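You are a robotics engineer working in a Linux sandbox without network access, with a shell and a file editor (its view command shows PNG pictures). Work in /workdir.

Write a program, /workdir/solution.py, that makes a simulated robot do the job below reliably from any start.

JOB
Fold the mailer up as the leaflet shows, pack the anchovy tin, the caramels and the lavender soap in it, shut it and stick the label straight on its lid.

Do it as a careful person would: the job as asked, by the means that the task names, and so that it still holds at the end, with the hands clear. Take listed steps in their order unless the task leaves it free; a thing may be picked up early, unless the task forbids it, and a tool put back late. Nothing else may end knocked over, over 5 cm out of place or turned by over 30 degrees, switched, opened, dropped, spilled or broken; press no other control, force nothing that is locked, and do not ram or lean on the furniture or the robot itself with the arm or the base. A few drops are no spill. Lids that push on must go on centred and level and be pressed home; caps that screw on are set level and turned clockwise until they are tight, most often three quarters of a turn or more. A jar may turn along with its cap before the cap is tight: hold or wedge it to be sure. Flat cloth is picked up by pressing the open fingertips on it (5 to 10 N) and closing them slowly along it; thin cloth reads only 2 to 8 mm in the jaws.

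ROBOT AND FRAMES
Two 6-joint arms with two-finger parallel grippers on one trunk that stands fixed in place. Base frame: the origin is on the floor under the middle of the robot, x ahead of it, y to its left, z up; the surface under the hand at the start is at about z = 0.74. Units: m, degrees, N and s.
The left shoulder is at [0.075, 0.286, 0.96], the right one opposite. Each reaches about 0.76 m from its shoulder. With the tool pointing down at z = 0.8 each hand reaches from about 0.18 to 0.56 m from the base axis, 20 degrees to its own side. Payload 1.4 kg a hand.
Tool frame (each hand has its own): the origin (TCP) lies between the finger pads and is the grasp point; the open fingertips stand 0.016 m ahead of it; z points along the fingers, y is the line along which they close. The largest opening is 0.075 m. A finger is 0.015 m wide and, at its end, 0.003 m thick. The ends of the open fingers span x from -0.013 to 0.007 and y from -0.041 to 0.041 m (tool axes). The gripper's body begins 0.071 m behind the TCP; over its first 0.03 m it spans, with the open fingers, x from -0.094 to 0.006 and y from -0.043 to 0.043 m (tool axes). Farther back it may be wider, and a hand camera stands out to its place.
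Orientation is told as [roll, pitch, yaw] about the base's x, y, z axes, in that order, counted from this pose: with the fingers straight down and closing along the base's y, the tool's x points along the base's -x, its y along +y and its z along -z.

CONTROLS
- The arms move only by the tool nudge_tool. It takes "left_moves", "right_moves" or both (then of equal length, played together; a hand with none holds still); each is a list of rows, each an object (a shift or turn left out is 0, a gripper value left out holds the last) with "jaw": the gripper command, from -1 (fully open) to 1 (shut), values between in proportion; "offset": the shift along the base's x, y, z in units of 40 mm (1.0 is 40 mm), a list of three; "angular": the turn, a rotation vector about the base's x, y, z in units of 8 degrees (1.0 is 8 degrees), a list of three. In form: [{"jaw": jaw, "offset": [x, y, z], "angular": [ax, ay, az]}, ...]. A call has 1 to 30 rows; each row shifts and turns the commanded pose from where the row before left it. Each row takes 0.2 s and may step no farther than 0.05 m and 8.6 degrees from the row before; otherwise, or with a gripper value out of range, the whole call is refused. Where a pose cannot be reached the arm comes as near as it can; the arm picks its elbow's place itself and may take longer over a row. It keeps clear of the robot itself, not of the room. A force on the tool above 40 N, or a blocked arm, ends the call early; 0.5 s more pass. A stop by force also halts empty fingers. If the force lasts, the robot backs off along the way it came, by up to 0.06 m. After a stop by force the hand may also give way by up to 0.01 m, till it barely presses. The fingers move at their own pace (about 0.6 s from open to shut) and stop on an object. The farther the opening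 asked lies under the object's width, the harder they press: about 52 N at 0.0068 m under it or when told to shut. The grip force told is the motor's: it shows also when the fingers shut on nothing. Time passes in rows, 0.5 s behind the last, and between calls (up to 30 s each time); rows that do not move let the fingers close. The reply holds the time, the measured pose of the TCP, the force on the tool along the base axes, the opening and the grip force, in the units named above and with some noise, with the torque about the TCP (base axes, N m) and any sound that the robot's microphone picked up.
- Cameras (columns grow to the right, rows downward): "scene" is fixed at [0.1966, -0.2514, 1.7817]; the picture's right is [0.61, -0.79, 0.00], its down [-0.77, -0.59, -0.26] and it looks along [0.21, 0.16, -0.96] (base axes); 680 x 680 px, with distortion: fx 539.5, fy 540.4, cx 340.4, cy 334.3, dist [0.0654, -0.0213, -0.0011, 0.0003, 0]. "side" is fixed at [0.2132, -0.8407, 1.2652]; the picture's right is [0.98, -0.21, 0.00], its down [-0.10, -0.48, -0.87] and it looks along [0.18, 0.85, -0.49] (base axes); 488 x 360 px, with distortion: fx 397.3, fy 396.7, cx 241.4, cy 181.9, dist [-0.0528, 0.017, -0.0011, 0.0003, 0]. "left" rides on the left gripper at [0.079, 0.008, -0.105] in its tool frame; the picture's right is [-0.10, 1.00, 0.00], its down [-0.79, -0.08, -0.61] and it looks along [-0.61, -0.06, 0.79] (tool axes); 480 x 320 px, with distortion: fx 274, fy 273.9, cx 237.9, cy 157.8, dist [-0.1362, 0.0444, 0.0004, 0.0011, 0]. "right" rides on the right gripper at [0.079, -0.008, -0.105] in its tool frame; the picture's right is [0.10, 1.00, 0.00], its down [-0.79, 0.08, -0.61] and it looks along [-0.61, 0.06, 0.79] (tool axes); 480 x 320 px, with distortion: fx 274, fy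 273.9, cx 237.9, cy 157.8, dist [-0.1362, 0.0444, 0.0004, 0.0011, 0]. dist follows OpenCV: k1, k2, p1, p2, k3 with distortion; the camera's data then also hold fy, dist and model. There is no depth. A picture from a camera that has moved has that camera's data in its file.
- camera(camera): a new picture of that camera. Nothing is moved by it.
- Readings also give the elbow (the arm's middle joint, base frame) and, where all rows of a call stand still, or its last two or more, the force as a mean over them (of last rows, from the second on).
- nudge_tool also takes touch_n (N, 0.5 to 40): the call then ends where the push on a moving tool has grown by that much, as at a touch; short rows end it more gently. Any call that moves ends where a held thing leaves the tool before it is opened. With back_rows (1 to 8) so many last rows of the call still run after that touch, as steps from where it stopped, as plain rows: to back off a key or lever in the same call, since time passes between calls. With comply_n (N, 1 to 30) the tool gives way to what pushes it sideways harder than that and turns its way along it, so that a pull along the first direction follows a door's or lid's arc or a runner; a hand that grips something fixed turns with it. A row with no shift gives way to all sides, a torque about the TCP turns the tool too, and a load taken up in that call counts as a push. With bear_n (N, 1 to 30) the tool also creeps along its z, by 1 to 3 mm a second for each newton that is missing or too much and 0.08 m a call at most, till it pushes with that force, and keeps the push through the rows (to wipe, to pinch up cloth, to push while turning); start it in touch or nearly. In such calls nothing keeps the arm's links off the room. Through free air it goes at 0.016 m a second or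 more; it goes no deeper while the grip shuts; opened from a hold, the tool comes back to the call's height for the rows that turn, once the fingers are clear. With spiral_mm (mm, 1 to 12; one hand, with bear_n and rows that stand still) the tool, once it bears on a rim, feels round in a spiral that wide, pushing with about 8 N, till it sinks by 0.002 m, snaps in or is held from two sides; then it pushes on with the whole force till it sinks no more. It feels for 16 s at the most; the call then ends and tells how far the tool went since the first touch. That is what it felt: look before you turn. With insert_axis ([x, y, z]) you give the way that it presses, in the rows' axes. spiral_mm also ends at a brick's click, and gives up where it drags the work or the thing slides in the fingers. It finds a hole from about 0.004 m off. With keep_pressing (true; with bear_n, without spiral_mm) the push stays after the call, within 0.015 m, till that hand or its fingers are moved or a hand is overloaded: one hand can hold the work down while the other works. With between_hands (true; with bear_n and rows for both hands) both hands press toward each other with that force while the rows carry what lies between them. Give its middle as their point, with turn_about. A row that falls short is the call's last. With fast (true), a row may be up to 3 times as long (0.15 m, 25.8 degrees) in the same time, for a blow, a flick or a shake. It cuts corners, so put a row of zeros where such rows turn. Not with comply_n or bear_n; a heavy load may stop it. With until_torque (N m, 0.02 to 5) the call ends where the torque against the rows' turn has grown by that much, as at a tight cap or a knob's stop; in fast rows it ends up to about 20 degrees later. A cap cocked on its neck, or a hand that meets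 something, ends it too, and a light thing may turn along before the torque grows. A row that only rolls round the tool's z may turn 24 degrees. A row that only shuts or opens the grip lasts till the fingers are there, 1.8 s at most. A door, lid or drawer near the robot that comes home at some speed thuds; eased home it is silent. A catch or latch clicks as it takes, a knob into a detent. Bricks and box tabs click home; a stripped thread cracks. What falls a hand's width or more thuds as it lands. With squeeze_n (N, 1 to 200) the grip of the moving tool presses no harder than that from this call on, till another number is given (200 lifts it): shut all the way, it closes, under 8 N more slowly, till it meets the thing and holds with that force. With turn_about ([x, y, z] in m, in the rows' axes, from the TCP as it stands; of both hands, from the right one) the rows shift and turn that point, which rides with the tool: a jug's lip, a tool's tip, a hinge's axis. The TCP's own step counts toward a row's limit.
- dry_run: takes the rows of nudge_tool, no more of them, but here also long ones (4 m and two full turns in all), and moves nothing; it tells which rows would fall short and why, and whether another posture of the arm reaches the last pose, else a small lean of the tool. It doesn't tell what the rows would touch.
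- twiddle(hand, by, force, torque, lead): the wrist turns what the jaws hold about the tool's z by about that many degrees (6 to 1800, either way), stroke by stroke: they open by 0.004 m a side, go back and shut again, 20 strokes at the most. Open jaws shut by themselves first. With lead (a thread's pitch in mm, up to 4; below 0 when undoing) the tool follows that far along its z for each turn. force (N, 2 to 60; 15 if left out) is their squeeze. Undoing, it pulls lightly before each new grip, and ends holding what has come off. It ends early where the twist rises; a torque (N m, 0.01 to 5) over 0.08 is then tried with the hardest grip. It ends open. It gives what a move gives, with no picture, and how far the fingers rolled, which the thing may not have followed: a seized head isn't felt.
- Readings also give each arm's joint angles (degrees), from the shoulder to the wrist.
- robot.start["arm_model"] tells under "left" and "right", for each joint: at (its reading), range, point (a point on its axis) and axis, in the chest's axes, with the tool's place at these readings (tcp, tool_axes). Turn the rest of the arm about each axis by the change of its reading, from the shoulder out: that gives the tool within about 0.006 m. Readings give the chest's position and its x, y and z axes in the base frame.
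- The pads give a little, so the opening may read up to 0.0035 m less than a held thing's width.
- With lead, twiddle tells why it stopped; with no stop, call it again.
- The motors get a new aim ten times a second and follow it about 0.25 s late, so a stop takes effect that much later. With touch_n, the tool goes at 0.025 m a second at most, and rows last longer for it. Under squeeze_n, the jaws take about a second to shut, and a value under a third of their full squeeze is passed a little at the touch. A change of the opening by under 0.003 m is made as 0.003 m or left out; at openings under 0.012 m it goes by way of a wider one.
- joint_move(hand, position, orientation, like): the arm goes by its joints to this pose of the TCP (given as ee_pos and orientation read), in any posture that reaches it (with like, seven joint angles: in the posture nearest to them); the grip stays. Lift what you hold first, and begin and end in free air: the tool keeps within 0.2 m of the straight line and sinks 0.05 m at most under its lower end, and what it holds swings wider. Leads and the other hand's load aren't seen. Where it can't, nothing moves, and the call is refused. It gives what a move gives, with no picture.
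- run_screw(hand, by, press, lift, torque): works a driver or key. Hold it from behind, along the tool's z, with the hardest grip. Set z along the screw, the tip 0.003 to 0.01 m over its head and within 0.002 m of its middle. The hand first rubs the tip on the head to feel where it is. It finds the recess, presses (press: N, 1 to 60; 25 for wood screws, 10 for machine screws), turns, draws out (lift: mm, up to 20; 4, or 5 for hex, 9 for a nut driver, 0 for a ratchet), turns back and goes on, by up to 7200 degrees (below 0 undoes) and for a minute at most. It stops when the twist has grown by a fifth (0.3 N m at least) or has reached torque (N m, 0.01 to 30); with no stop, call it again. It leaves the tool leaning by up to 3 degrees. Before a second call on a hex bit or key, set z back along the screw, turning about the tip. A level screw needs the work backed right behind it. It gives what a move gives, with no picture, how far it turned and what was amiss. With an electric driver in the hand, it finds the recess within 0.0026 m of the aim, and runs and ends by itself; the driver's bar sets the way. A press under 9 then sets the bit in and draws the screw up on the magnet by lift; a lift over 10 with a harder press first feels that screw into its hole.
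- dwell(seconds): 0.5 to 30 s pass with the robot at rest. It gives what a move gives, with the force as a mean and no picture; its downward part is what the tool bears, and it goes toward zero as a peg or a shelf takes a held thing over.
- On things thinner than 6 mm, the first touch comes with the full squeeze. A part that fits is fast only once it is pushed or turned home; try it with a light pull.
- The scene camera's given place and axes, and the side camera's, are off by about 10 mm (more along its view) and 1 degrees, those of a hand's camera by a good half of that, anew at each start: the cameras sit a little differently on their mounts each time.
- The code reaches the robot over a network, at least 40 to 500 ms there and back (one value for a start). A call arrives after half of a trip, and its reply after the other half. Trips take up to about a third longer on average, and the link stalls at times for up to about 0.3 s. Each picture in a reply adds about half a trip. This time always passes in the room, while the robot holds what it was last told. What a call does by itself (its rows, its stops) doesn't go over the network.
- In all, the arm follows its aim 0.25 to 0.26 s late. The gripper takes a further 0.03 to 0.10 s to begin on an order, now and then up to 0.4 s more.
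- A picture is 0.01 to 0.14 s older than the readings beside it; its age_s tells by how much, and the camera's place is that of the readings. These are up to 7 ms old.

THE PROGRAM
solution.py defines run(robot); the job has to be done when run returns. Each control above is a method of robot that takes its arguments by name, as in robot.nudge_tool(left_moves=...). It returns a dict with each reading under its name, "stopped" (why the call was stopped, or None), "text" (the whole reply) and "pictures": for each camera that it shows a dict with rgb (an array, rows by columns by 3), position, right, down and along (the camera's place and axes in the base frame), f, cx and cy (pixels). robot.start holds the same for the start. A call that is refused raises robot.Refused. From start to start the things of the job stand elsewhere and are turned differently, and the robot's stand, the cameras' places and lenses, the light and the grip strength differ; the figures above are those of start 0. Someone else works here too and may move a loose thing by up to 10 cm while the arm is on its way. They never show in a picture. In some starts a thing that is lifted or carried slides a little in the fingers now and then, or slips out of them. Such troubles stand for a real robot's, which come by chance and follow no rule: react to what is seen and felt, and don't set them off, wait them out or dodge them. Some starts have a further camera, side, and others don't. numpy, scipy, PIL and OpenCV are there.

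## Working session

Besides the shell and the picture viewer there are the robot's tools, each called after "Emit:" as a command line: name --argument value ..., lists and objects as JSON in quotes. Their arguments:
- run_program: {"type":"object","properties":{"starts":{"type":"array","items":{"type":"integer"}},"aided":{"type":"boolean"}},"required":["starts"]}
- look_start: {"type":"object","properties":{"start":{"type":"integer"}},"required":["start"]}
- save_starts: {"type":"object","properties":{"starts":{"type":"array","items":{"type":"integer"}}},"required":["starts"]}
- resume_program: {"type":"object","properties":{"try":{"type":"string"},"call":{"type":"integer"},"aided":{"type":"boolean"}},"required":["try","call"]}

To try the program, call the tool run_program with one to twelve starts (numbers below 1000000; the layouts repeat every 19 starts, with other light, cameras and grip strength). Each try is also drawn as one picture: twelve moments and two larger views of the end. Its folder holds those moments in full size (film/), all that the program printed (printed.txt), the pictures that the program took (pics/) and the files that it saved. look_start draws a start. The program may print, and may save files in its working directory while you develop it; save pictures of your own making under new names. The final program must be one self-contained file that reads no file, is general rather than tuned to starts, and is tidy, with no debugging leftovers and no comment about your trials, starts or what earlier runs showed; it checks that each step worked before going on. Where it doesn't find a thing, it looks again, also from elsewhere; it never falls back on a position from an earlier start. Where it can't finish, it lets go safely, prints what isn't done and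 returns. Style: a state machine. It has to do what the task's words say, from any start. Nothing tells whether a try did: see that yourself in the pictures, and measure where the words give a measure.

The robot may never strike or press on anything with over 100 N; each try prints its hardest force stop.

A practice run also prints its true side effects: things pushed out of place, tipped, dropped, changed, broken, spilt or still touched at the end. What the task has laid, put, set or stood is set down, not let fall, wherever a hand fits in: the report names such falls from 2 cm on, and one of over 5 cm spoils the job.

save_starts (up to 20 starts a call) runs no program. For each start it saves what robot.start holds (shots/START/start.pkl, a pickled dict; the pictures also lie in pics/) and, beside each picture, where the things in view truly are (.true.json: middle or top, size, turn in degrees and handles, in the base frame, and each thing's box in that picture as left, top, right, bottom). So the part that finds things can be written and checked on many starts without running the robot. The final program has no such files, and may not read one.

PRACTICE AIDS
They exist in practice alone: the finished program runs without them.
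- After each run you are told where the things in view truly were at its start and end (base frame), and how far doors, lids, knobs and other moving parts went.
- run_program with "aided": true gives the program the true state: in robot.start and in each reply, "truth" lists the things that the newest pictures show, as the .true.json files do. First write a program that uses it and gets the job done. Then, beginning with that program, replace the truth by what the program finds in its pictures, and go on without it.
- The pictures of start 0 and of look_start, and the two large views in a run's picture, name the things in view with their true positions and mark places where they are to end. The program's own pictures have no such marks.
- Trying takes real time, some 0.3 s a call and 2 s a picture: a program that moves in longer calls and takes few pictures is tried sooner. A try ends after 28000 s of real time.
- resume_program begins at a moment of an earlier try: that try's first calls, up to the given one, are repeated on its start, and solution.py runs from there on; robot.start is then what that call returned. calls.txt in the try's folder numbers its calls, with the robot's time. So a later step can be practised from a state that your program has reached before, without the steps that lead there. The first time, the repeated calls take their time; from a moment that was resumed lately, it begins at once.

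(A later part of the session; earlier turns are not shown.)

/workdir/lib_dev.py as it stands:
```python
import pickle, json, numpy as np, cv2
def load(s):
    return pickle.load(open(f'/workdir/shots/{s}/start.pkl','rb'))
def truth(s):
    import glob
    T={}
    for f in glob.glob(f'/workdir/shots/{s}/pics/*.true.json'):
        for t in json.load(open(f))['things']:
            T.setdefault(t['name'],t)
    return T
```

View /workdir/pics/m0.png

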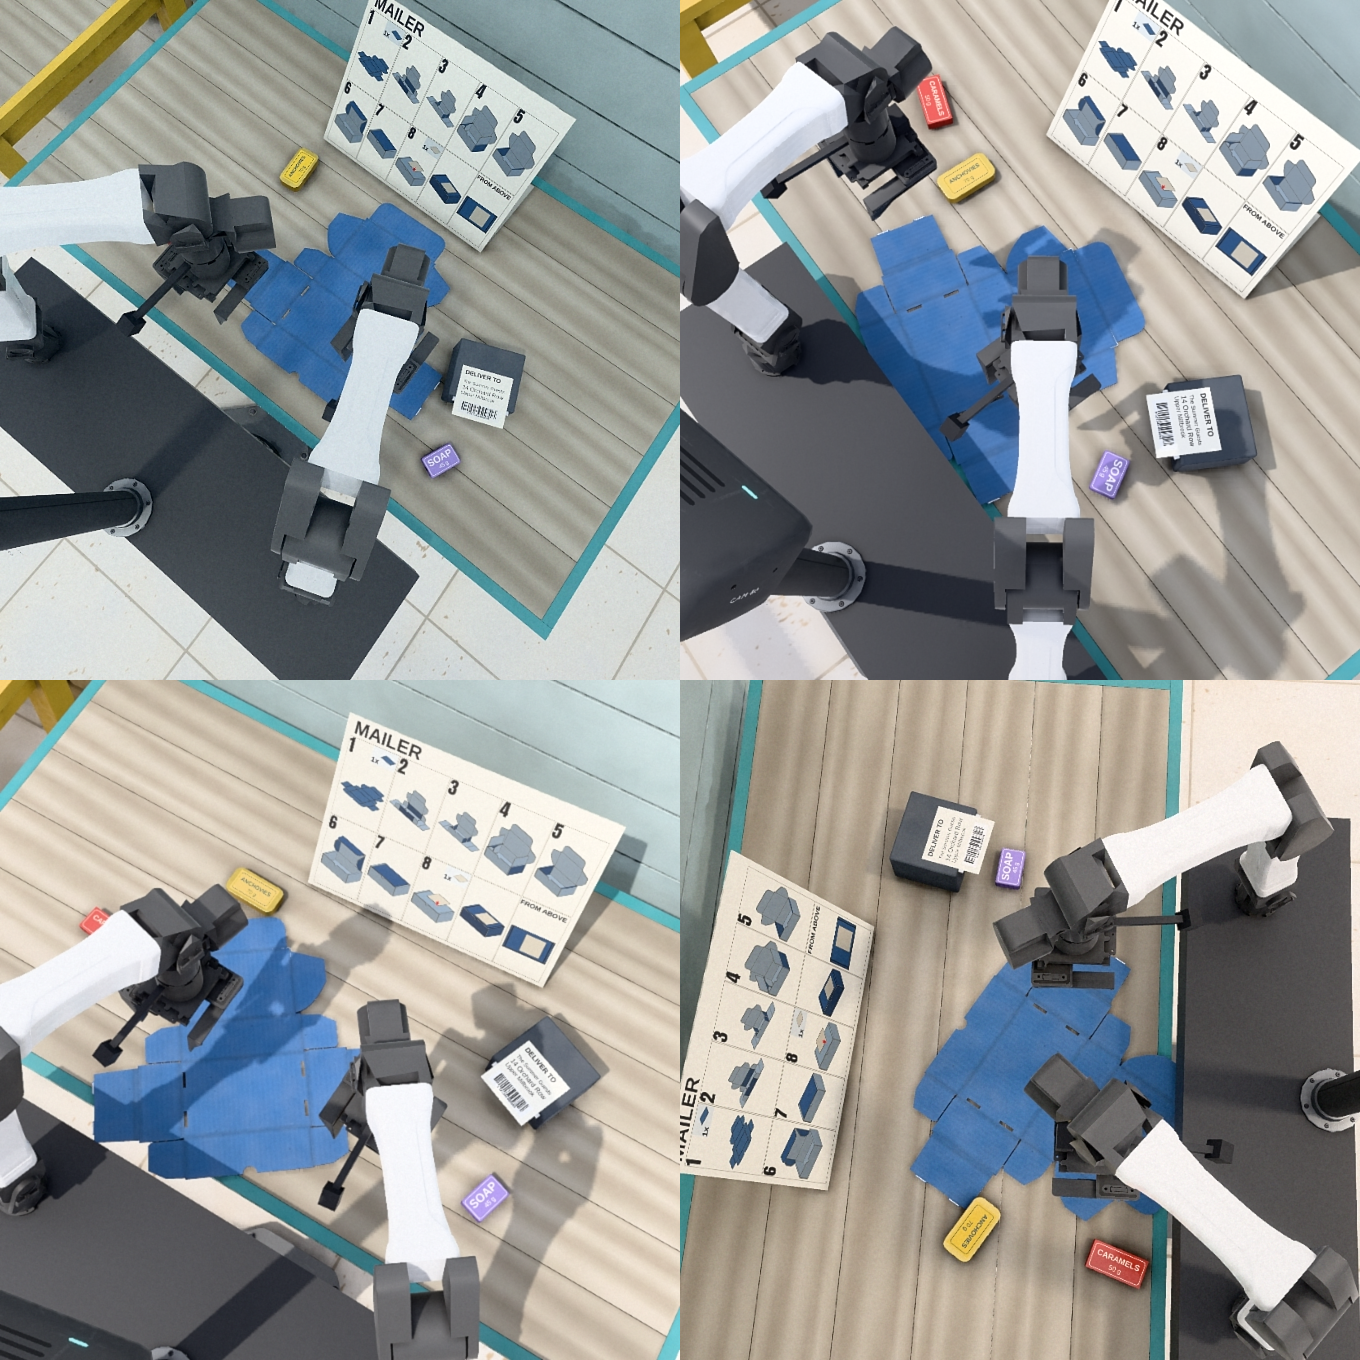

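View /workdir/pics/m12.png

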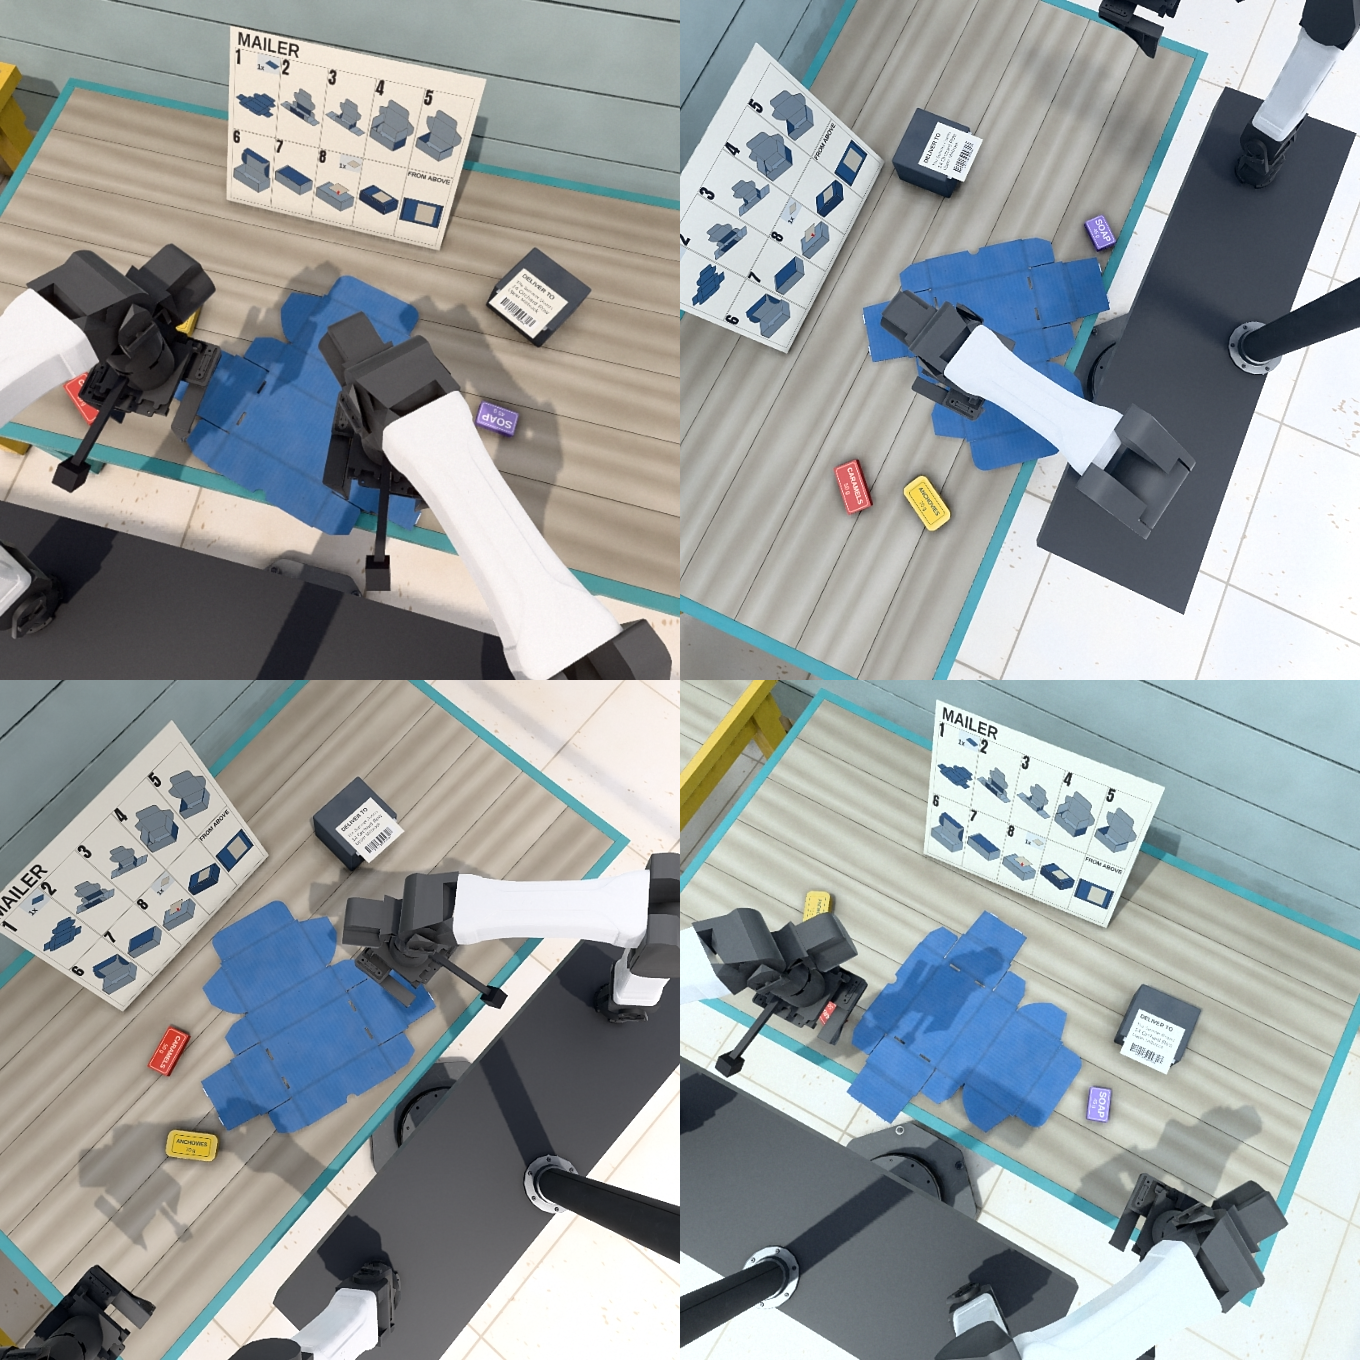

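```bash
cd /workdir; cat >> lib_dev.py <<'EOF'
def proj(cam,P):
    P=np.asarray(P,float)
    R=np.array([cam['right'],cam['down'],cam['along']],float)
    q=(P-np.array(cam['position']))@R.T
    x=q[...,0]/q[...,2];y=q[...,1]/q[...,2]
    k1,k2,p1,p2,k3=cam['dist']
    r2=x*x+y*y;g=1+k1*r2+k2*r2*r2+k3*r2**3
    xd=x*g+2*p1*x*y+p2*(r2+2*x*x);yd=y*g+p1*(r2+2*y*y)+2*p2*x*y
    return np.stack([cam['f']*xd+cam['cx'],cam['fy']*yd+cam['cy']],-1)
def ortho(cam,z,x0,x1,y0,y1,res,img=None):
    xs=np.arange(x1,x0,-res);ys=np.arange(y1,y0,-res)
    X,Y=np.meshgrid(xs,ys,indexing='ij')
    uv=proj(cam,np.stack([X,Y,np.full_like(X,z)],-1)).astype(np.float32)
    return cv2.remap(cam['rgb'] if img is None else img,uv[...,0],uv[...,1],cv2.INTER_CUBIC)
EOF
python3 -c "
from lib_dev import *
ims=[]
for s in range(19):
    o=ortho(load(s)['pictures']['scene'],0.741,0.05,0.95,-0.6,0.75,0.003).copy()
    cv2.putText(o,str(s),(5,25),0,0.9,(255,0,0),2)
    ims.append(o)
ims.append(ims[0]*0)
cv2.imwrite('pics/all.png',np.vstack([np.hstack(ims[i:i+4]) for i in range(0,20,4)])[...,::-1])
im=load(1)['pictures']['scene']['rgb']
cv2.imwrite('pics/leaf.png',cv2.resize(im[0:310,350:680],None,fx=4,fy=4,interpolation=cv2.INTER_CUBIC)[...,::-1])
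"
```

```text
(no output)
```

View /workdir/pics/all.png

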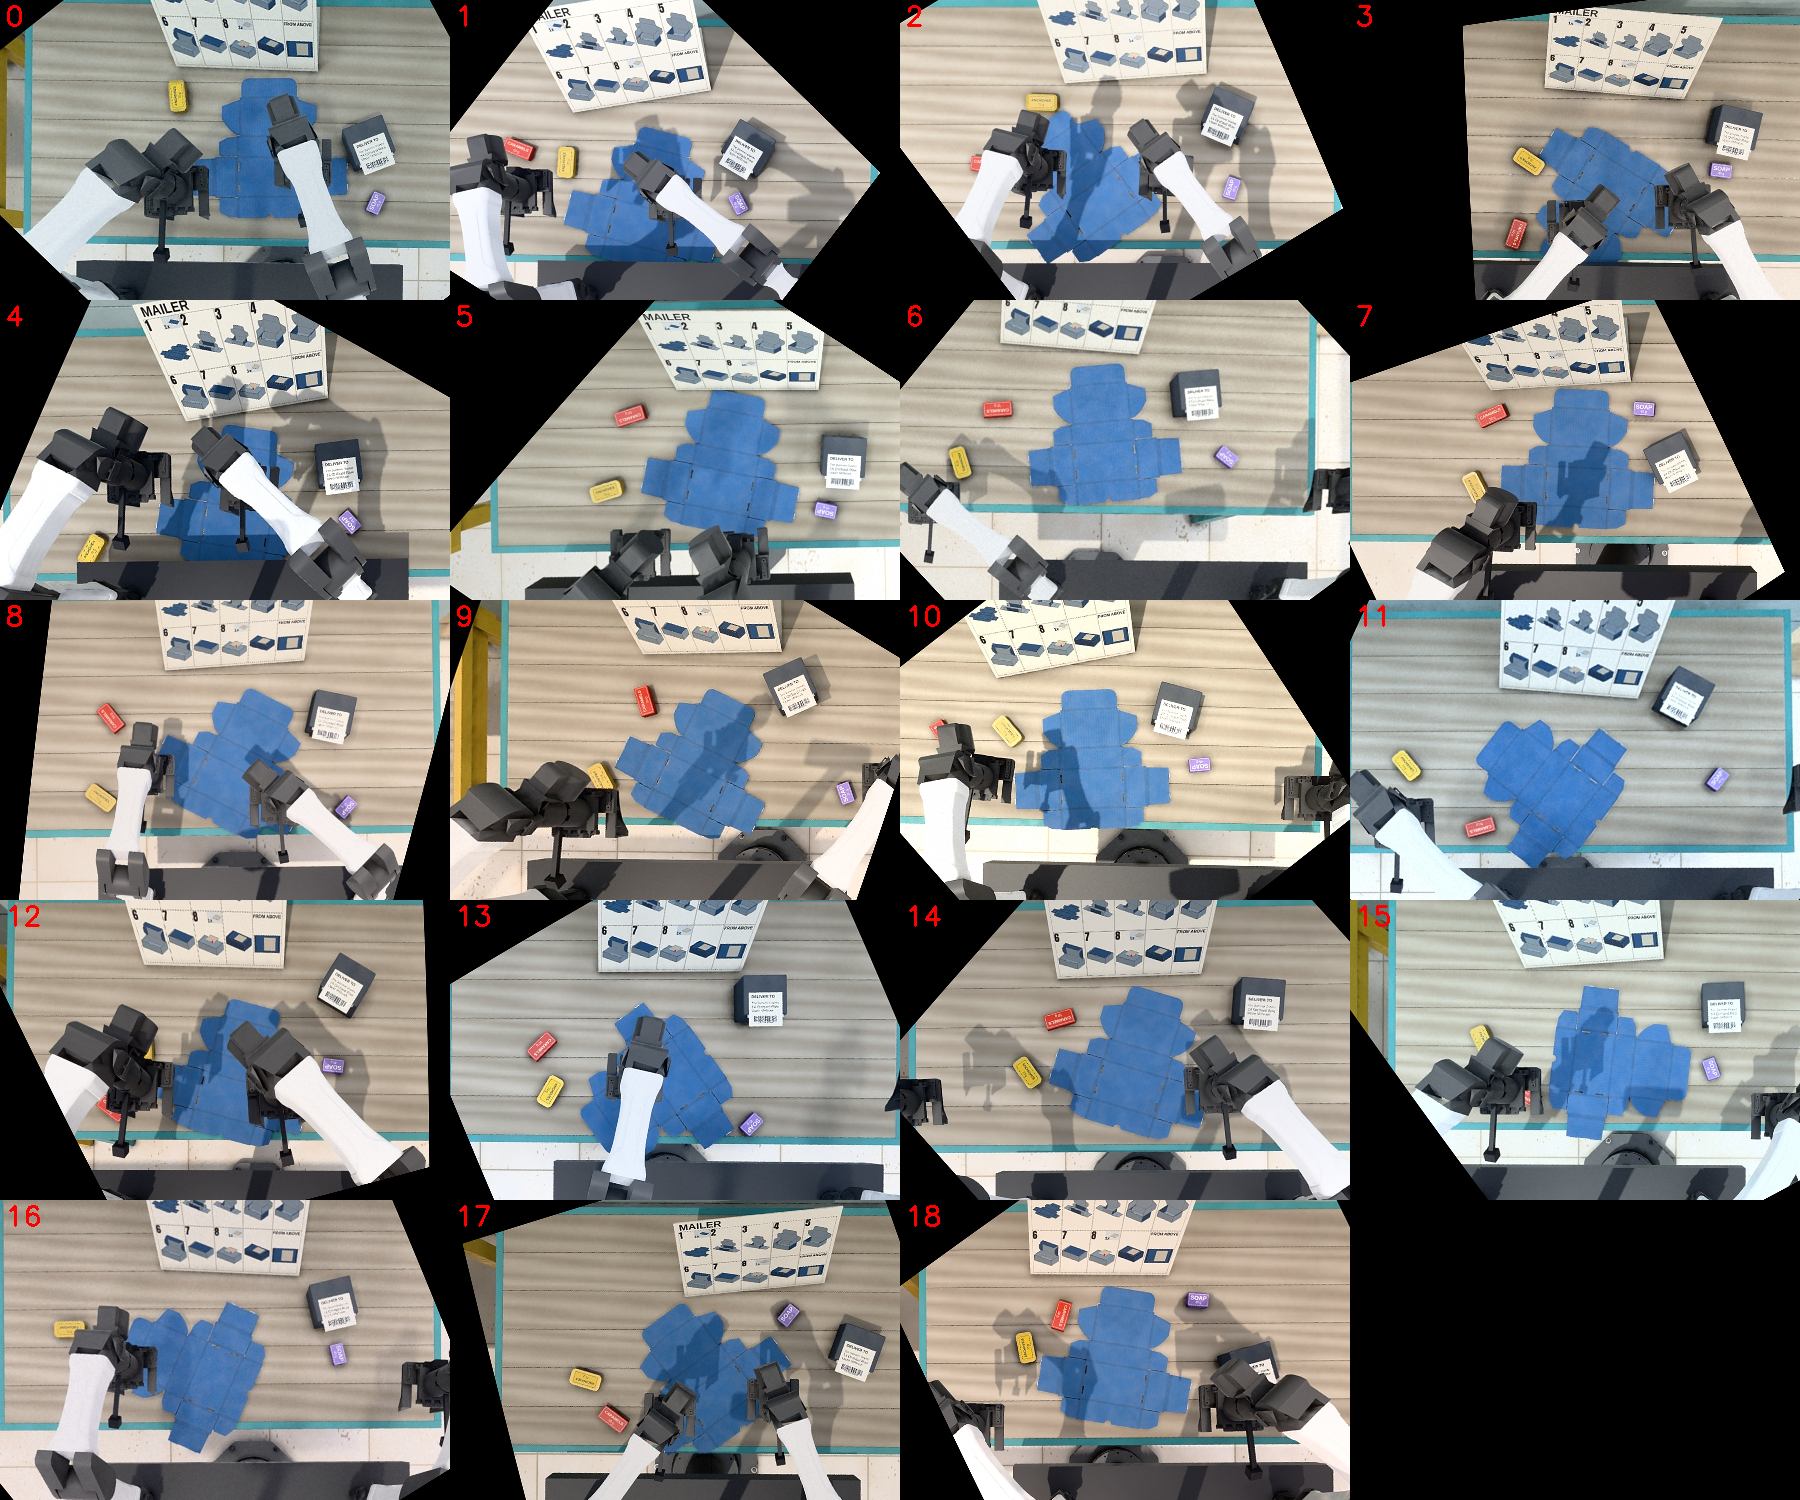

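View /workdir/pics/leaf.png

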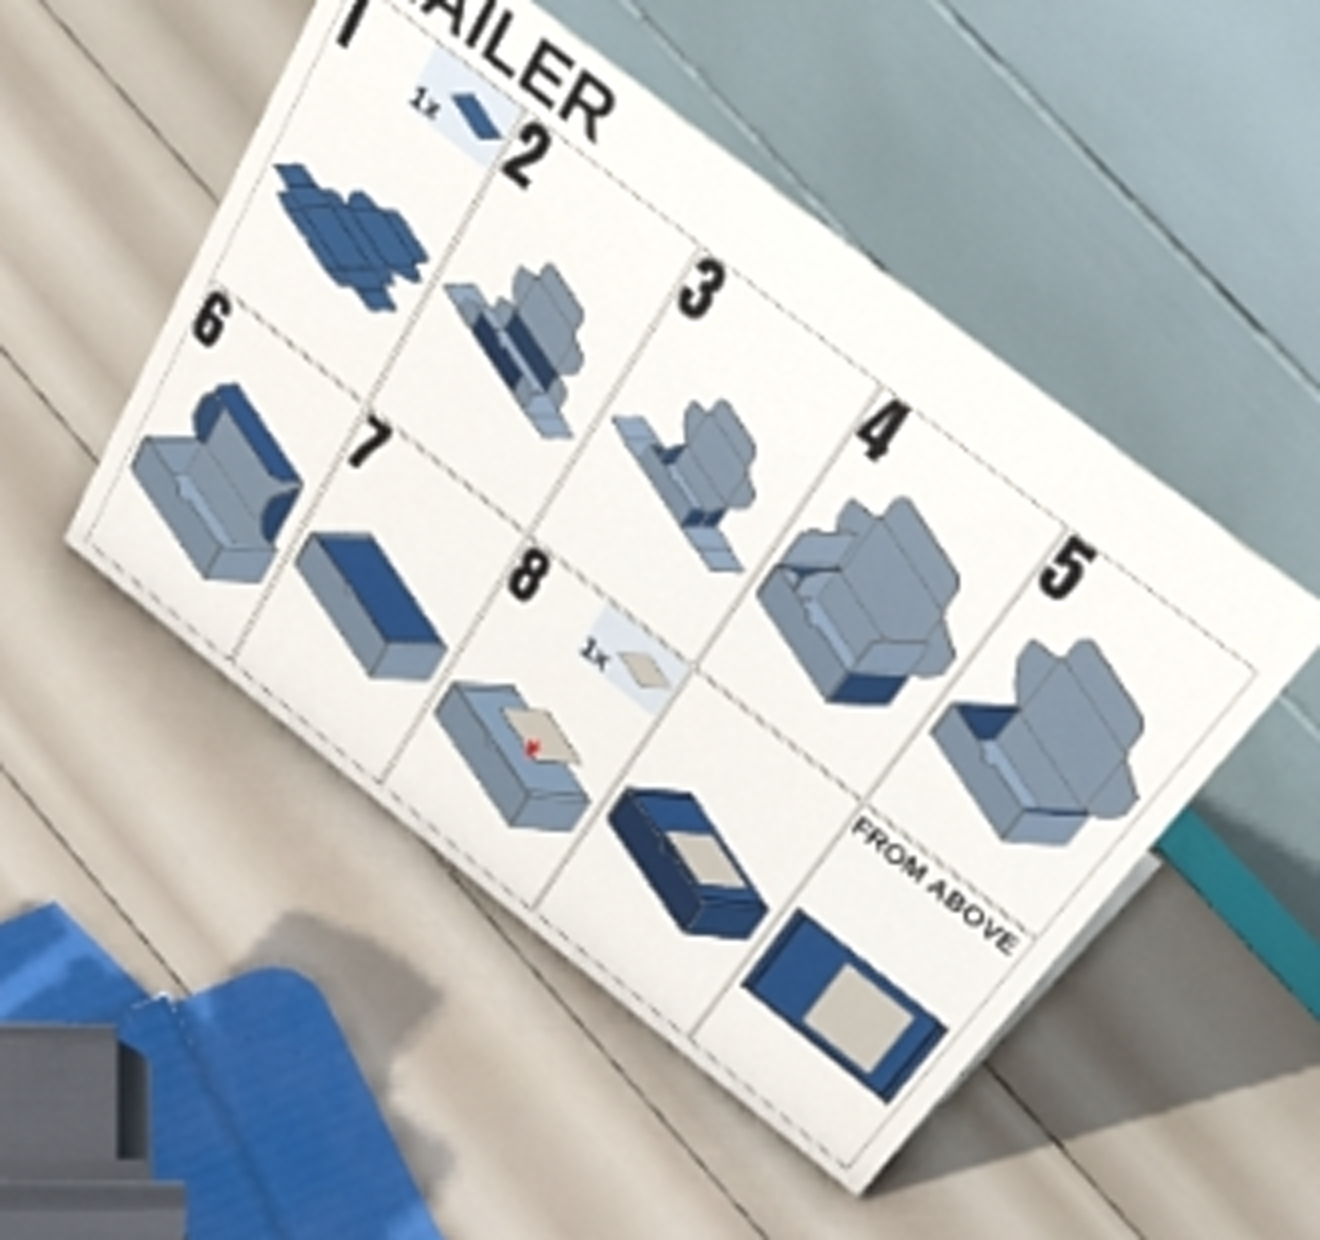

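```bash
cd /workdir; python3 -c "
from lib_dev import *
import collections
G=collections.defaultdict(list)
for s in range(19):
    T=truth(s)
    m=T['mailer'];c=np.array(m['centre']);
    # yaw from pivots
    a=np.radians(m['yaw']);R=np.array([[np.cos(a),-np.sin(a),0],[np.sin(a),np.cos(a),0],[0,0,1]])
    for n,t in T.items():
        if 'pivot' in t:
            h=t.get('handles',[t['centre']])[0]
            G[n].append(np.r_[(np.array(t['centre'])-c)@R,(np.array(t['pivot'])-c)@R,np.array(t['axis'])@R,(np.array(h)-c)@R,t['shut_open']])
np.set_printoptions(precision=4,suppress=True,linewidth=200)
for n,v in G.items():
    print(n,len(v));print('   ',np.mean(v,0))
print(set(n for s in range(19) for n in truth(s)))
"

```

```text
mailer right front ear 14
    [ 0.1212 -0.0891  0.      0.0951 -0.0911  0.     -0.0001 -1.0014  0.      0.142  -0.085   0.     90.      0.    ]
mailer right outer wall 14
    [ 0.13    0.      0.      0.0983 -0.0001  0.     -0.0006 -1.0014  0.      0.13    0.      0.     90.      0.    ]
mailer right wall top 13
    [ 0.1649 -0.0001  0.      0.1613 -0.      0.     -0.0008 -1.0014  0.      0.1649 -0.0001  0.     90.      0.    ]
mailer right inner wall 12
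    [ 0.1992 -0.0002  0.      0.1682 -0.0003  0.     -0.0015 -1.0016  0.      0.2226 -0.0003  0.     90.      0.    ]
mailer front wall 12
    [ 0.     -0.09    0.      0.     -0.0588  0.     -1.0015  0.0004  0.      0.     -0.09    0.     90.      0.    ]
mailer right back ear 11
    [ 0.1213  0.0891  0.      0.0951  0.0913  0.     -0.0003 -1.0013  0.      0.1421  0.0852  0.     90.      0.    ]
mailer left front ear 15
    [-0.121  -0.089   0.0001 -0.0947 -0.0913  0.     -0.0006  1.0017  0.     -0.1418 -0.0852  0.0001 90.      0.    ]
mailer back wall 12
    [-0.0001  0.0909  0.      0.      0.0592  0.      1.0013  0.0013  0.     -0.0001  0.0909  0.     90.      0.    ]
mailer left outer wall 15
    [-0.13   -0.0001  0.0001 -0.0983 -0.0001  0.     -0.0018  1.0011  0.     -0.13   -0.0001  0.0001 90.      0.    ]
mailer right lid wing 7
    [ 0.1106  0.1802  0.      0.0874  0.1777  0.      0.0003 -1.0013  0.      0.1332  0.192   0.     90.      0.    ]
mailer left wall top 15
    [-0.1648 -0.0002  0.0001 -0.1612 -0.0001  0.0001 -0.0015  1.0016  0.     -0.1648 -0.0002  0.0001 90.      0.    ]
mailer left inner wall 14
    [-0.1989 -0.0004  0.0001 -0.168  -0.0004  0.0001 -0.0018  1.0015  0.     -0.2222 -0.0003  0.0001 90.      0.    ]
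mailer left back ear 8
    [-0.1213  0.0891  0.0001 -0.095   0.0911  0.     -0.0038  1.001   0.     -0.142   0.0852  0.0001 90.      0.    ]
mailer left lid wing 5
    [-0.1109  0.1796  0.     -0.0876  0.1777  0.     -0.0049  1.0014  0.     -0.1338  0.1918  0.     90.      0.    ]
mailer lid 5
    [-0.0003  0.1796  0.     -0.0002  0.1222  0.      1.0025  0.0034  0.     -0.0003  0.1796  0.     90.      0.    ]
mailer tuck flap 4
    [-0.      0.2647  0.      0.0001  0.2368  0.      1.0003  0.0025  0.      0.0001  0.2846  0.     90.      0.    ]
{'label', 'anchovy tin', 'mailer right lid wing', 'mailer left back ear', 'mailer front wall', 'caramels', 'mailer inside', 'mailer left inner wall', 'mailer right inner wall', 'mailer left front ear', 'mailer lid', 'mailer right back ear', 'mailer back wall', 'mailer left lid wing', 'mailer left outer wall', 'lavender soap', 'label feeder', 'mailer left wall top', 'mailer right outer wall', 'mailer right wall top', 'mailer tuck flap', 'mailer right front ear', 'mailer'}
```

Emit:
look_start --start 6

```text
clock: 0.0
left_ee_pos: [0.2596, 0.5843, 0.9528]
left_orientation: [0.7, 0.0, 0.8]
left_ft_force: [-0.8, -0.8, -0.8]
left_wrist_torque: [0.04, 0.01, 0.01]
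left_opening: 0.0749
left_grip_force: 0.1
left_joint angles: [-49.3, 22.3, 0.0, 83.9, 73.2, 90.5, -48.5]
left_elbow: [0.1388, 0.3911, 1.2041]
right_ee_pos: [0.2961, -0.4057, 0.9507]
right_orientation: [-0.1, 1.1, -0.9]
right_ft_force: [0.3, 0.4, 0.3]
right_wrist_torque: [-0.02, 0.02, 0.02]
right_opening: 0.0749
right_grip_force: 0.0
right_joint angles: [-20.5, 7.3, 0.0, 103.7, 70.0, 90.4, -19.7]
right_elbow: [0.11, -0.319, 1.2221]
chest position: [0.0001, 0.0, 0.9599]
chest axes: [[1.0, -0.0004, 0.0], [0.0004, 1.0, 0.0], [0.0, 0.0, 1.0]]
pictures: runs/002_start6/pics/000_scene.png, runs/002_start6/pics/000_right.png, runs/002_start6/pics/000_left.png, runs/002_start6/pics/000_side.png
```

```bash
cd /workdir; python3 -c "
from lib_dev import *
def blank_view(s,c,res=0.0005):
    cam=load(s)['pictures'][c]
    m=truth(s)['mailer'];a=np.radians(m['yaw'])
    us=np.arange(-0.27,0.27,res);vs=np.arange(0.34,-0.17,-res)
    V,U=np.meshgrid(vs,us,indexing='ij')
    X=m['centre'][0]+U*np.cos(a)-V*np.sin(a);Y=m['centre'][1]+U*np.sin(a)+V*np.cos(a)
    uv=proj(cam,np.stack([X,Y,X*0+0.743],-1)).astype(np.float32)
    return cv2.remap(cam['rgb'],uv[...,0],uv[...,1],cv2.INTER_CUBIC)
cv2.imwrite('pics/b.png',blank_view(5,'scene')[...,::-1])
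"

```

```text
(no output)
```

View /workdir/pics/b.png

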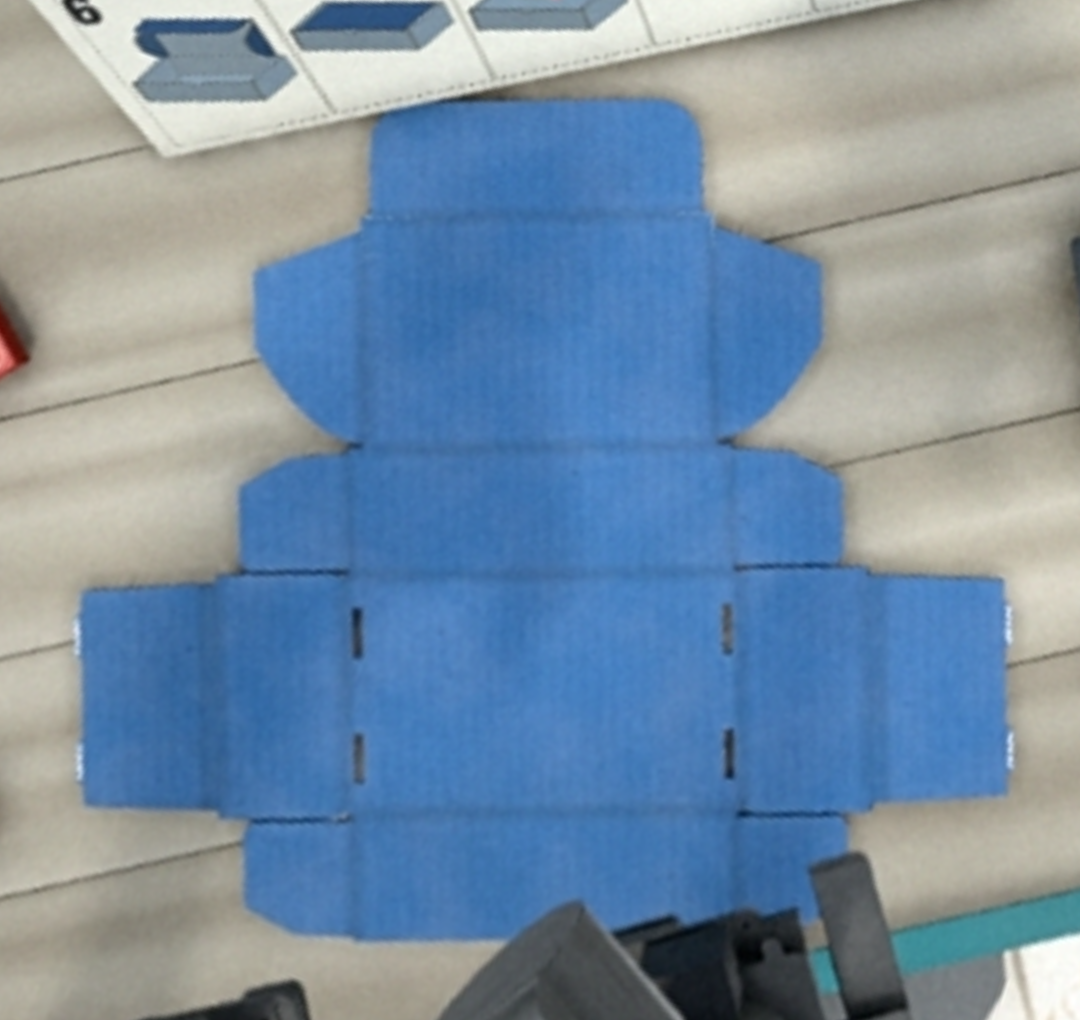

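View /workdir/runs/002_start6/pics/000_side.png

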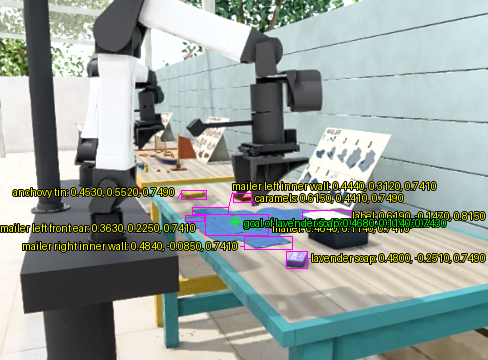

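```bash
cd /workdir; cat > solution.py <<'EOF'
import numpy as np, os, sys, time
from scipy.spatial.transform import Rotation as Rot
def show(r,h):
    print(' ',r['clock'],h,r[h+'_ee_pos'],r[h+'_orientation'],r[h+'_ft_force'],r[h+'_opening'],r[h+'_joint angles'],r['stopped'],list(r.get('pictures',{})))
def run(robot):
    print(os.getcwd(), os.listdir('.'), os.path.exists('/workdir/lib_dev.py'), sys.version, os.cpu_count())
    print([k for k in dir(robot) if not k.startswith('_')])
    print(robot.start.keys())
    t=time.time()
    r=robot.nudge_tool(left_moves=[{'offset':[0,1,0]}]*4,right_moves=[{'offset':[0,-1,0]}]*4)
    print(r['text'], r.keys(), time.time()-t)
    for i in range(3):
        r=robot.nudge_tool(left_moves=[{'offset':[0,0,0]}]*2)
        show(r,'left')
    for i in range(4):
        r=robot.nudge_tool(left_moves=[{'offset':[0.025,0,0]}])
        show(r,'left')
    t=time.time()
    r=robot.camera(camera='scene'); print(r.keys(), r['text'], time.time()-t)
    print(r.get('truth'))
    r=robot.dry_run(left_moves=[{'offset':[5,0,0]},{'offset':[5,0,0]},{'offset':[5,0,0]}]); print(r)
    r=robot.joint_move(hand='left',position=[0.55,0.0,0.95],orientation=[0,-35,0]); print(r['text'])
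    robot.camera(camera='left')
    r=robot.joint_move(hand='left',position=[0.35,0.08,0.93],orientation=[0,0,-90]); show(r,'left')
    r=robot.joint_move(hand='right',position=[0.35,-0.10,0.88],orientation=[0,0,0]); show(r,'right')
    robot.camera(camera='left');robot.camera(camera='side')
    r=robot.nudge_tool(right_moves=[{'jaw':1}]); show(r,'right')
    robot.camera(camera='left');robot.camera(camera='side');robot.camera(camera='right')
    r=robot.joint_move(hand='left',position=[0.35,0.08,0.88],orientation=[0,0,-90]); show(r,'left')
    r=robot.joint_move(hand='right',position=[0.35,-0.07,0.83],orientation=[0,0,90]); show(r,'right')
    robot.camera(camera='left');robot.camera(camera='right');robot.camera(camera='side')
    r=robot.joint_move(hand='right',position=[0.33,-0.40,0.85],orientation=[0,-20,0]); show(r,'right')
    robot.camera(camera='right');robot.camera(camera='side')
    r=robot.dwell(seconds=1); print(r['text'])
EOF
```

```text
(no output)
```

Emit:
run_program --starts '[5]' --aided true

```text
start 5: the program crashed; ended at 19 s after 22 calls; force stops 0; side effects: none; picture: runs/003_start5/film.png
truly, at the start (base frame, m): mailer middle [0.387, -0.059, 0.741], turned -102.0 degrees; anchovy tin middle [0.393, 0.273, 0.749], turned -74.0 degrees; mailer inside top [0.391, -0.06, 0.743], turned -102.0 degrees; caramels middle [0.613, 0.199, 0.749], turned 107.0 degrees; lavender soap middle [0.326, -0.37, 0.749], turned 77.0 degrees; label middle [0.448, -0.416, 0.815], turned -95.0 degrees; mailer left front ear middle [0.326, 0.078, 0.741], turned to -0.0 degrees (shut 90.0, open 0.0); mailer front wall middle [0.299, -0.04, 0.741], turned to 0.0 degrees (shut 90.0, open 0.0); mailer left outer wall middle [0.415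, 0.068, 0.741], turned to -0.0 degrees (shut 90.0, open 0.0); mailer right front ear middle [0.274, -0.159, 0.741], turned to -0.0 degrees (shut 90.0, open 0.0); mailer left wall top middle [0.422, 0.102, 0.741], turned to 0.0 degrees (shut 90.0, open 0.0); mailer right outer wall middle [0.359, -0.186, 0.741], turned to -0.0 degrees (shut 90.0, open 0.0); mailer right wall top middle [0.352, -0.22, 0.741], turned to 0.0 degrees (shut 90.0, open 0.0); mailer left inner wall middle [0.429, 0.135, 0.741], turned to 0.0 degrees (shut 90.0, open 0.0); mailer right inner wall middle [0.345, -0.254, 0.741], turned to 0.0 degrees (shut 90.0, open 0.0); mailer right back ear middle [0.448, -0.197, 0.741], turned to 0.0 degrees (shut 90.0, open 0.0)
truly, at the end (base frame, m): mailer middle [0.387, -0.059, 0.741], turned -102.0 degrees; anchovy tin middle [0.393, 0.273, 0.749], turned -74.0 degrees; mailer inside top [0.391, -0.06, 0.743], turned -102.0 degrees; caramels middle [0.613, 0.199, 0.749], turned 107.0 degrees; lavender soap middle [0.326, -0.37, 0.749], turned 77.0 degrees; label middle [0.448, -0.416, 0.815], turned -95.0 degrees; mailer left front ear middle [0.326, 0.078, 0.741], turned to -0.0 degrees (shut 90.0, open 0.0); mailer front wall middle [0.299, -0.04, 0.741], turned to 0.0 degrees (shut 90.0, open 0.0); mailer left outer wall middle [0.415, 0.068, 0.741], turned to -0.0 degrees (shut 90.0, open 0.0); mailer left wall top middle [0.422, 0.102, 0.741], turned to 0.0 degrees (shut 90.0, open 0.0); mailer right front ear middle [0.274, -0.159, 0.741], turned to -0.0 degrees (shut 90.0, open 0.0); mailer right outer wall middle [0.359, -0.186, 0.741], turned to -0.0 degrees (shut 90.0, open 0.0); mailer left inner wall middle [0.429, 0.135, 0.741],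 turned to 0.0 degrees (shut 90.0, open 0.0); mailer right wall top middle [0.352, -0.22, 0.741], turned to 0.0 degrees (shut 90.0, open 0.0); mailer back wall middle [0.476, -0.079, 0.741], turned to -0.0 degrees (shut 90.0, open 0.0); mailer right back ear middle [0.448, -0.197, 0.741], turned to 0.0 degrees (shut 90.0, open 0.0)
truly, parts that move: mailer left front ear turns from 90 (shut) to 0 (open) degrees: -0 at the start, -0 to -0 on the way, -0 at the end; mailer front wall turns from 90 (shut) to 0 (open) degrees: 0 at the start, 0 to 0 on the way, 0 at the end; mailer left outer wall turns from 90 (shut) to 0 (open) degrees: -0 at the start, -0 to -0 on the way, -0 at the end; mailer right front ear turns from 90 (shut) to 0 (open) degrees: -0 at the start, -0 to -0 on the way, -0 at the end; mailer left wall top turns from 90 (shut) to 0 (open) degrees: 0 at the start, 0 to 0 on the way, 0 at the end; mailer right outer wall turns from 90 (shut) to 0 (open) degrees: -0 at the start, -0 to -0 on the way, -0 at the end; mailer right wall top turns from 90 (shut) to 0 (open) degrees: 0 at the start, 0 to 0 on the way, 0 at the end; mailer left inner wall turns from 90 (shut) to 0 (open) degrees: 0 at the start, 0 to 0 on the way, 0 at the end
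now': -0.0, 'shut_open': [90.0, 0.0]}, {'name': 'mailer right front ear', 'centre': [0.274, -0.159, 0.741], 'handles': [[0.274, -0.18, 0.741]], 'moves': 'turns', 'axis': [-0.98, 0.21, 0.0], 'pivot': [0.278, -0.133, 0.741], 'now': -0.0, 'shut_open': [90.0, 0.0]}, {'name': 'label feeder', 'centre': [0.484, -0.419, 0.777], 'size': [0.12, 0.118, 0.075], 'yaw': -95.0, 'tilt': 0, 'foot_top_z': [0.74, 0.815]}, {'name': 'mailer right back ear', 'centre': [0.448, -0.197, 0.741], 'handles': [[0.44, -0.216, 0.741]], 'moves': 'turns', 'axis': [-0.98, 0.21, 0.0], 'pivot': [0.456, -0.171, 0.741], 'now': 0.0, 'shut_open': [90.0, 0.0]}], 'pictures': {}}
clock: 11.2
left_ee_pos: [0.5476, -0.0028, 0.9541]
left_orientation: [-1.2, -34.9, -0.7]
left_ft_force: [-7.6, 6.0, -3.4]
left_wrist_torque: [-0.09, -0.02, -0.09]
left_opening: 0.075
left_grip_force: 0.1
left_joint angles: [34.9, 59.3, 0.0, 24.9, 65.1, 107.7, 28.9]
left_elbow: [0.263, 0.1592, 1.0951]
right_ee_pos: [0.2896, -0.3295, 0.9986]
right_orientation: [0.4, 0.2, -0.2]
right_ft_force: [2.1, 0.7, 1.3]
right_wrist_torque: [-0.03, 0.0, -0.05]
right_opening: 0.075
right_grip_force: 0.0
right_joint angles: [-6.4, 1.0, 0.0, 99.4, 79.9, 89.7, -6.2]
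right_elbow: [0.084, -0.3032, 1.224]
chest position: [-0.0001, -0.0001, 0.9599]
chest axes: [[1.0, -0.0001, 0.0], [0.0001, 1.0, 0.0], [0.0, 0.0, 1.0]]
  13.1 left [0.3535, 0.0797, 0.9276] [0.8, 1.0, -86.3] [4.9, -4.5, 0.0] 0.075 [42.3, 28.7, 0.0, 80.7, 70.8, 91.3, -44.1] None []
  14.5 right [0.3371, -0.1054, 0.8787] [-0.6, 2.0, 3.7] [-5.0, -3.0, -2.2] 0.075 [31.4, 28.1, 0.0, 93.0, 60.9, 89.6, 27.7] None []
  16.5 right [0.3427, -0.1003, 0.8805] [-0.1, 0.9, 1.0] [-4.3, -2.1, -1.5] 0.0 [31.4, 28.2, 0.0, 92.3, 60.3, 89.6, 30.4] None []
  18.6 left [0.3474, 0.085, 0.8887] [-0.2, 1.1, -89.2] [0.8, -1.3, 1.8] 0.075 [42.3, 28.7, 0.0, 89.6, 62.6, 90.6, -47.0] None []
Traceback (most recent call last):
  File "solution.py", line 30, in run
    r=robot.joint_move(hand='right',position=[0.35,-0.07,0.83],orientation=[0,0,90]); show(r,'right')
Refused: it found no way there; nothing moved
```

```bash
cd /workdir/runs/003_start5; ls . pics film; cut -c1-400 printed.txt | head -60; cat calls.txt | cut -c1-200
```

```text
.:
calls.txt
film
film.png
pics
printed.txt
solution.py

film:
00_0s.png
01_0s.png
02_6s.png
03_6s.png
04_6s.png
05_9s.png
06_9s.png
07_14s.png
08_14s.png
09_14s.png
10_19s.png
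11_19s.png

pics:
000_left.json
000_left.png
000_right.json
000_right.png
000_scene.json
000_scene.png
000_side.json
000_side.png
010_scene.json
010_scene.png
013_left.json
013_left.png
017_left.json
017_left.png
018_side.json
018_side.png
020_left.json
020_left.png
021_side.json
021_side.png
022_right.json
022_right.png
/workdir/runs/003_start5 ['.link', 'solution.py', 'printed.txt', 'pics'] True 3.13.15 (main, Aug  5 2026, 12:25:43) [GCC 15.3.0] 2
['Refused', 'start']
dict_keys(['stopped', 'text', 'clock', 'left_ee_pos', 'left_orientation', 'left_ft_force', 'left_wrist_torque', 'left_opening', 'left_grip_force', 'left_joint angles', 'left_elbow', 'right_ee_pos', 'right_orientation', 'right_ft_force', 'right_wrist_torque', 'right_opening', 'right_grip_force', 'right_joint angles', 'right_elbow', 'chest position', 'chest axes', 'truth', 'pictures', 'arm_model'])
clock: 1.5
left_ee_pos: [0.2702, 0.2092, 0.9553]
left_orientation: [1.0, 0.1, 1.3]
left_ft_force: [3.8, -1.9, 2.3]
left_wrist_torque: [0.0, 0.02, 0.07]
left_opening: 0.075
left_grip_force: 0.1
left_joint angles: [20.0, 0.2, 0.0, 110.1, 70.2, 90.9, 21.3]
left_elbow: [0.079, 0.293, 1.224]
right_ee_pos: [0.2905, -0.3271, 0.999]
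right_orientation: [0.3, 0.1, -2.1]
right_ft_force: [3.6, -0.7, 1.9]
right_wrist_torque: [0.04, 0.0, -0.06]
right_opening: 0.075
right_grip_force: 0.0
right_joint angles: [-6.2, 1.0, 0.0, 99.3, 79.9, 89.7, -4.1]
right_elbow: [0.0851, -0.303, 1.224]
left joints allow a turn about the tool's z of: [150.0, -100.0]
right joints allow a turn about the tool's z of: [130.0, -110.0]
chest position: [-0.0001, -0.0001, 0.9599]
chest axes: [[1.0, 0.0, 0.0], [0.0, 1.0, 0.0], [0.0, 0.0, 1.0]] dict_keys(['stopped', 'text', 'clock', 'left_ee_pos', 'left_orientation', 'left_ft_force', 'left_wrist_torque', 'left_opening', 'left_grip_force', 'left_joint angles', 'left_elbow', 'right_ee_pos', 'right_orientation', 'right_ft_force', 'right_wrist_torque', 'right_opening', 'right_grip_force', 'right_joint angles', 'right_elbow', "le
  2.6 left [0.2717, 0.2106, 0.9552] [0.9, -0.2, -0.2] [5.3, -1.9, 2.0] 0.075 [19.9, 0.1, 0.0, 110.1, 69.9, 90.9, 19.6] None []
  3.7 left [0.2716, 0.2107, 0.9551] [0.9, -0.2, -0.2] [4.3, -1.7, 1.8] 0.075 [19.9, 0.1, 0.0, 110.1, 69.9, 90.9, 19.6] None []
  4.9 left [0.2715, 0.2107, 0.9551] [0.9, -0.2, -0.2] [4.1, -2.7, 2.0] 0.075 [19.8, 0.1, 0.0, 110.1, 69.9, 90.9, 19.6] None []
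  5.8 left [0.2717, 0.2111, 0.955] [0.9, -0.2, -0.3] [4.1, -2.5, 1.8] 0.075 [19.8, 0.1, 0.0, 110.2, 69.9, 90.9, 19.5] None []
  6.7 left [0.2718, 0.2114, 0.955] [0.9, -0.2, -0.4] [2.4, -1.3, 1.6] 0.075 [19.7, 0.1, 0.0, 110.2, 69.8, 90.9, 19.4] None []
  7.7 left [0.2717, 0.2115, 0.955] [0.9, -0.2, -0.4] [2.8, -2.0, 1.5] 0.075 [19.7, 0.1, 0.0, 110.2, 69.8, 90.9, 19.4] None []
  8.6 left [0.2719, 0.2117, 0.9549] [0.9, -0.2, -0.5] [2.1, -1.8, 0.8] 0.075 [19.7, 0.1, 0.0, 110.2, 69.8, 90.9, 19.2] None []
dict_keys(['stopped', 'text', 'taken', 'truth', 'pictures']) taken 1.0376198291778564
[{'name': 'mailer', 'centre': [0.387, -0.059, 0.741], 'size': [0.196, 0.118, 0.003], 'yaw': -102.0, 'tilt': 0, 'foot_top_z': [0.74, 0.743]}, {'name': 'anchovy tin', 'centre': [0.393, 0.273, 0.749], 'size': [0.092, 0.048, 0.018], 'yaw': -74.0, 'tilt': 0, 'foot_top_z': [0.74, 0.758]}, {'name': 'mailer inside', 'top': [0.391, -0.06, 0.743], 'size': [0.152, 0.091], 'yaw': -102.0}, {'name': 'caramels',
{'stopped': None, 'text': 'left hand would fall short: row 2, 3 (row 2: joint 4 at its end (1 is at the shoulder); short by 0.202 m and 0.0 degrees; no clear posture reaches the last pose from here)', 'left hand would fall short': 'row 2, 3 (row 2: joint 4 at its end (1 is at the shoulder); short by 0.202 m and 0.0 degrees; no clear posture reaches the last pose from here)', 'truth': [{'name': 'ma
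clock: 11.2
left_ee_pos: [0.5476, -0.0028, 0.9541]
left_orientation: [-1.2, -34.9, -0.7]
left_ft_force: [-7.6, 6.0, -3.4]
left_wrist_torque: [-0.09, -0.02, -0.09]
left_opening: 0.075
left_grip_force: 0.1
left_joint angles: [34.9, 59.3, 0.0, 24.9, 65.1, 107.7, 28.9]
left_elbow: [0.263, 0.1592, 1.0951]
right_ee_pos: [0.2896, -0.3295, 0.9986]
right_orientation: [0.4, 0.2, -0.2]
right_ft_force: [2.1, 0.7, 1.3]
right_wrist_torque: [-0.03, 0.0, -0.05]
right_opening: 0.075
right_grip_force: 0.0
right_joint angles: [-6.4, 1.0, 0.0, 99.4, 79.9, 89.7, -6.2]
right_elbow: [0.084, -0.3032, 1.224]
chest position: [-0.0001, -0.0001, 0.9599]
chest axes: [[1.0, -0.0001, 0.0], [0.0001, 1.0, 0.0], [0.0, 0.0, 1.0]]
  13.1 left [0.3535, 0.0797, 0.9276] [0.8, 1.0, -86.3] [4.9, -4.5, 0.0] 0.075 [42.3, 28.7, 0.0, 80.7, 70.8, 91.3, -44.1] None []
  14.5 right [0.3371, -0.1054, 0.8787] [-0.6, 2.0, 3.7] [-5.0, -3.0, -2.2] 0.075 [31.4, 28.1, 0.0, 93.0, 60.9, 89.6, 27.7] None []
  16.5 right [0.3427, -0.1003, 0.8805] [-0.1, 0.9, 1.0] [-4.3, -2.1, -1.5] 0.0 [31.4, 28.2, 0.0, 92.3, 60.3, 89.6, 30.4] None []
  18.6 left [0.3474, 0.085, 0.8887] [-0.2, 1.1, -89.2] [0.8, -1.3, 1.8] 0.075 [42.3, 28.7, 0.0, 89.6, 62.6, 90.6, -47.0] None []
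Traceback (most recent call last):
1 1.5 s nudge_tool
2 2.6 s nudge_tool
3 3.7 s nudge_tool
4 4.9 s nudge_tool
5 5.8 s nudge_tool
6 6.7 s nudge_tool
7 7.7 s nudge_tool
8 8.6 s nudge_tool
9 8.8 s camera
10 9.2 s dry_run
11 11.2 s joint_move
12 11.4 s camera
13 13.1 s joint_move
14 14.5 s joint_move
15 14.7 s camera
16 15.1 s camera
17 16.5 s nudge_tool
18 16.8 s camera
19 17.1 s camera
20 17.5 s camera
21 18.6 s joint_move
```

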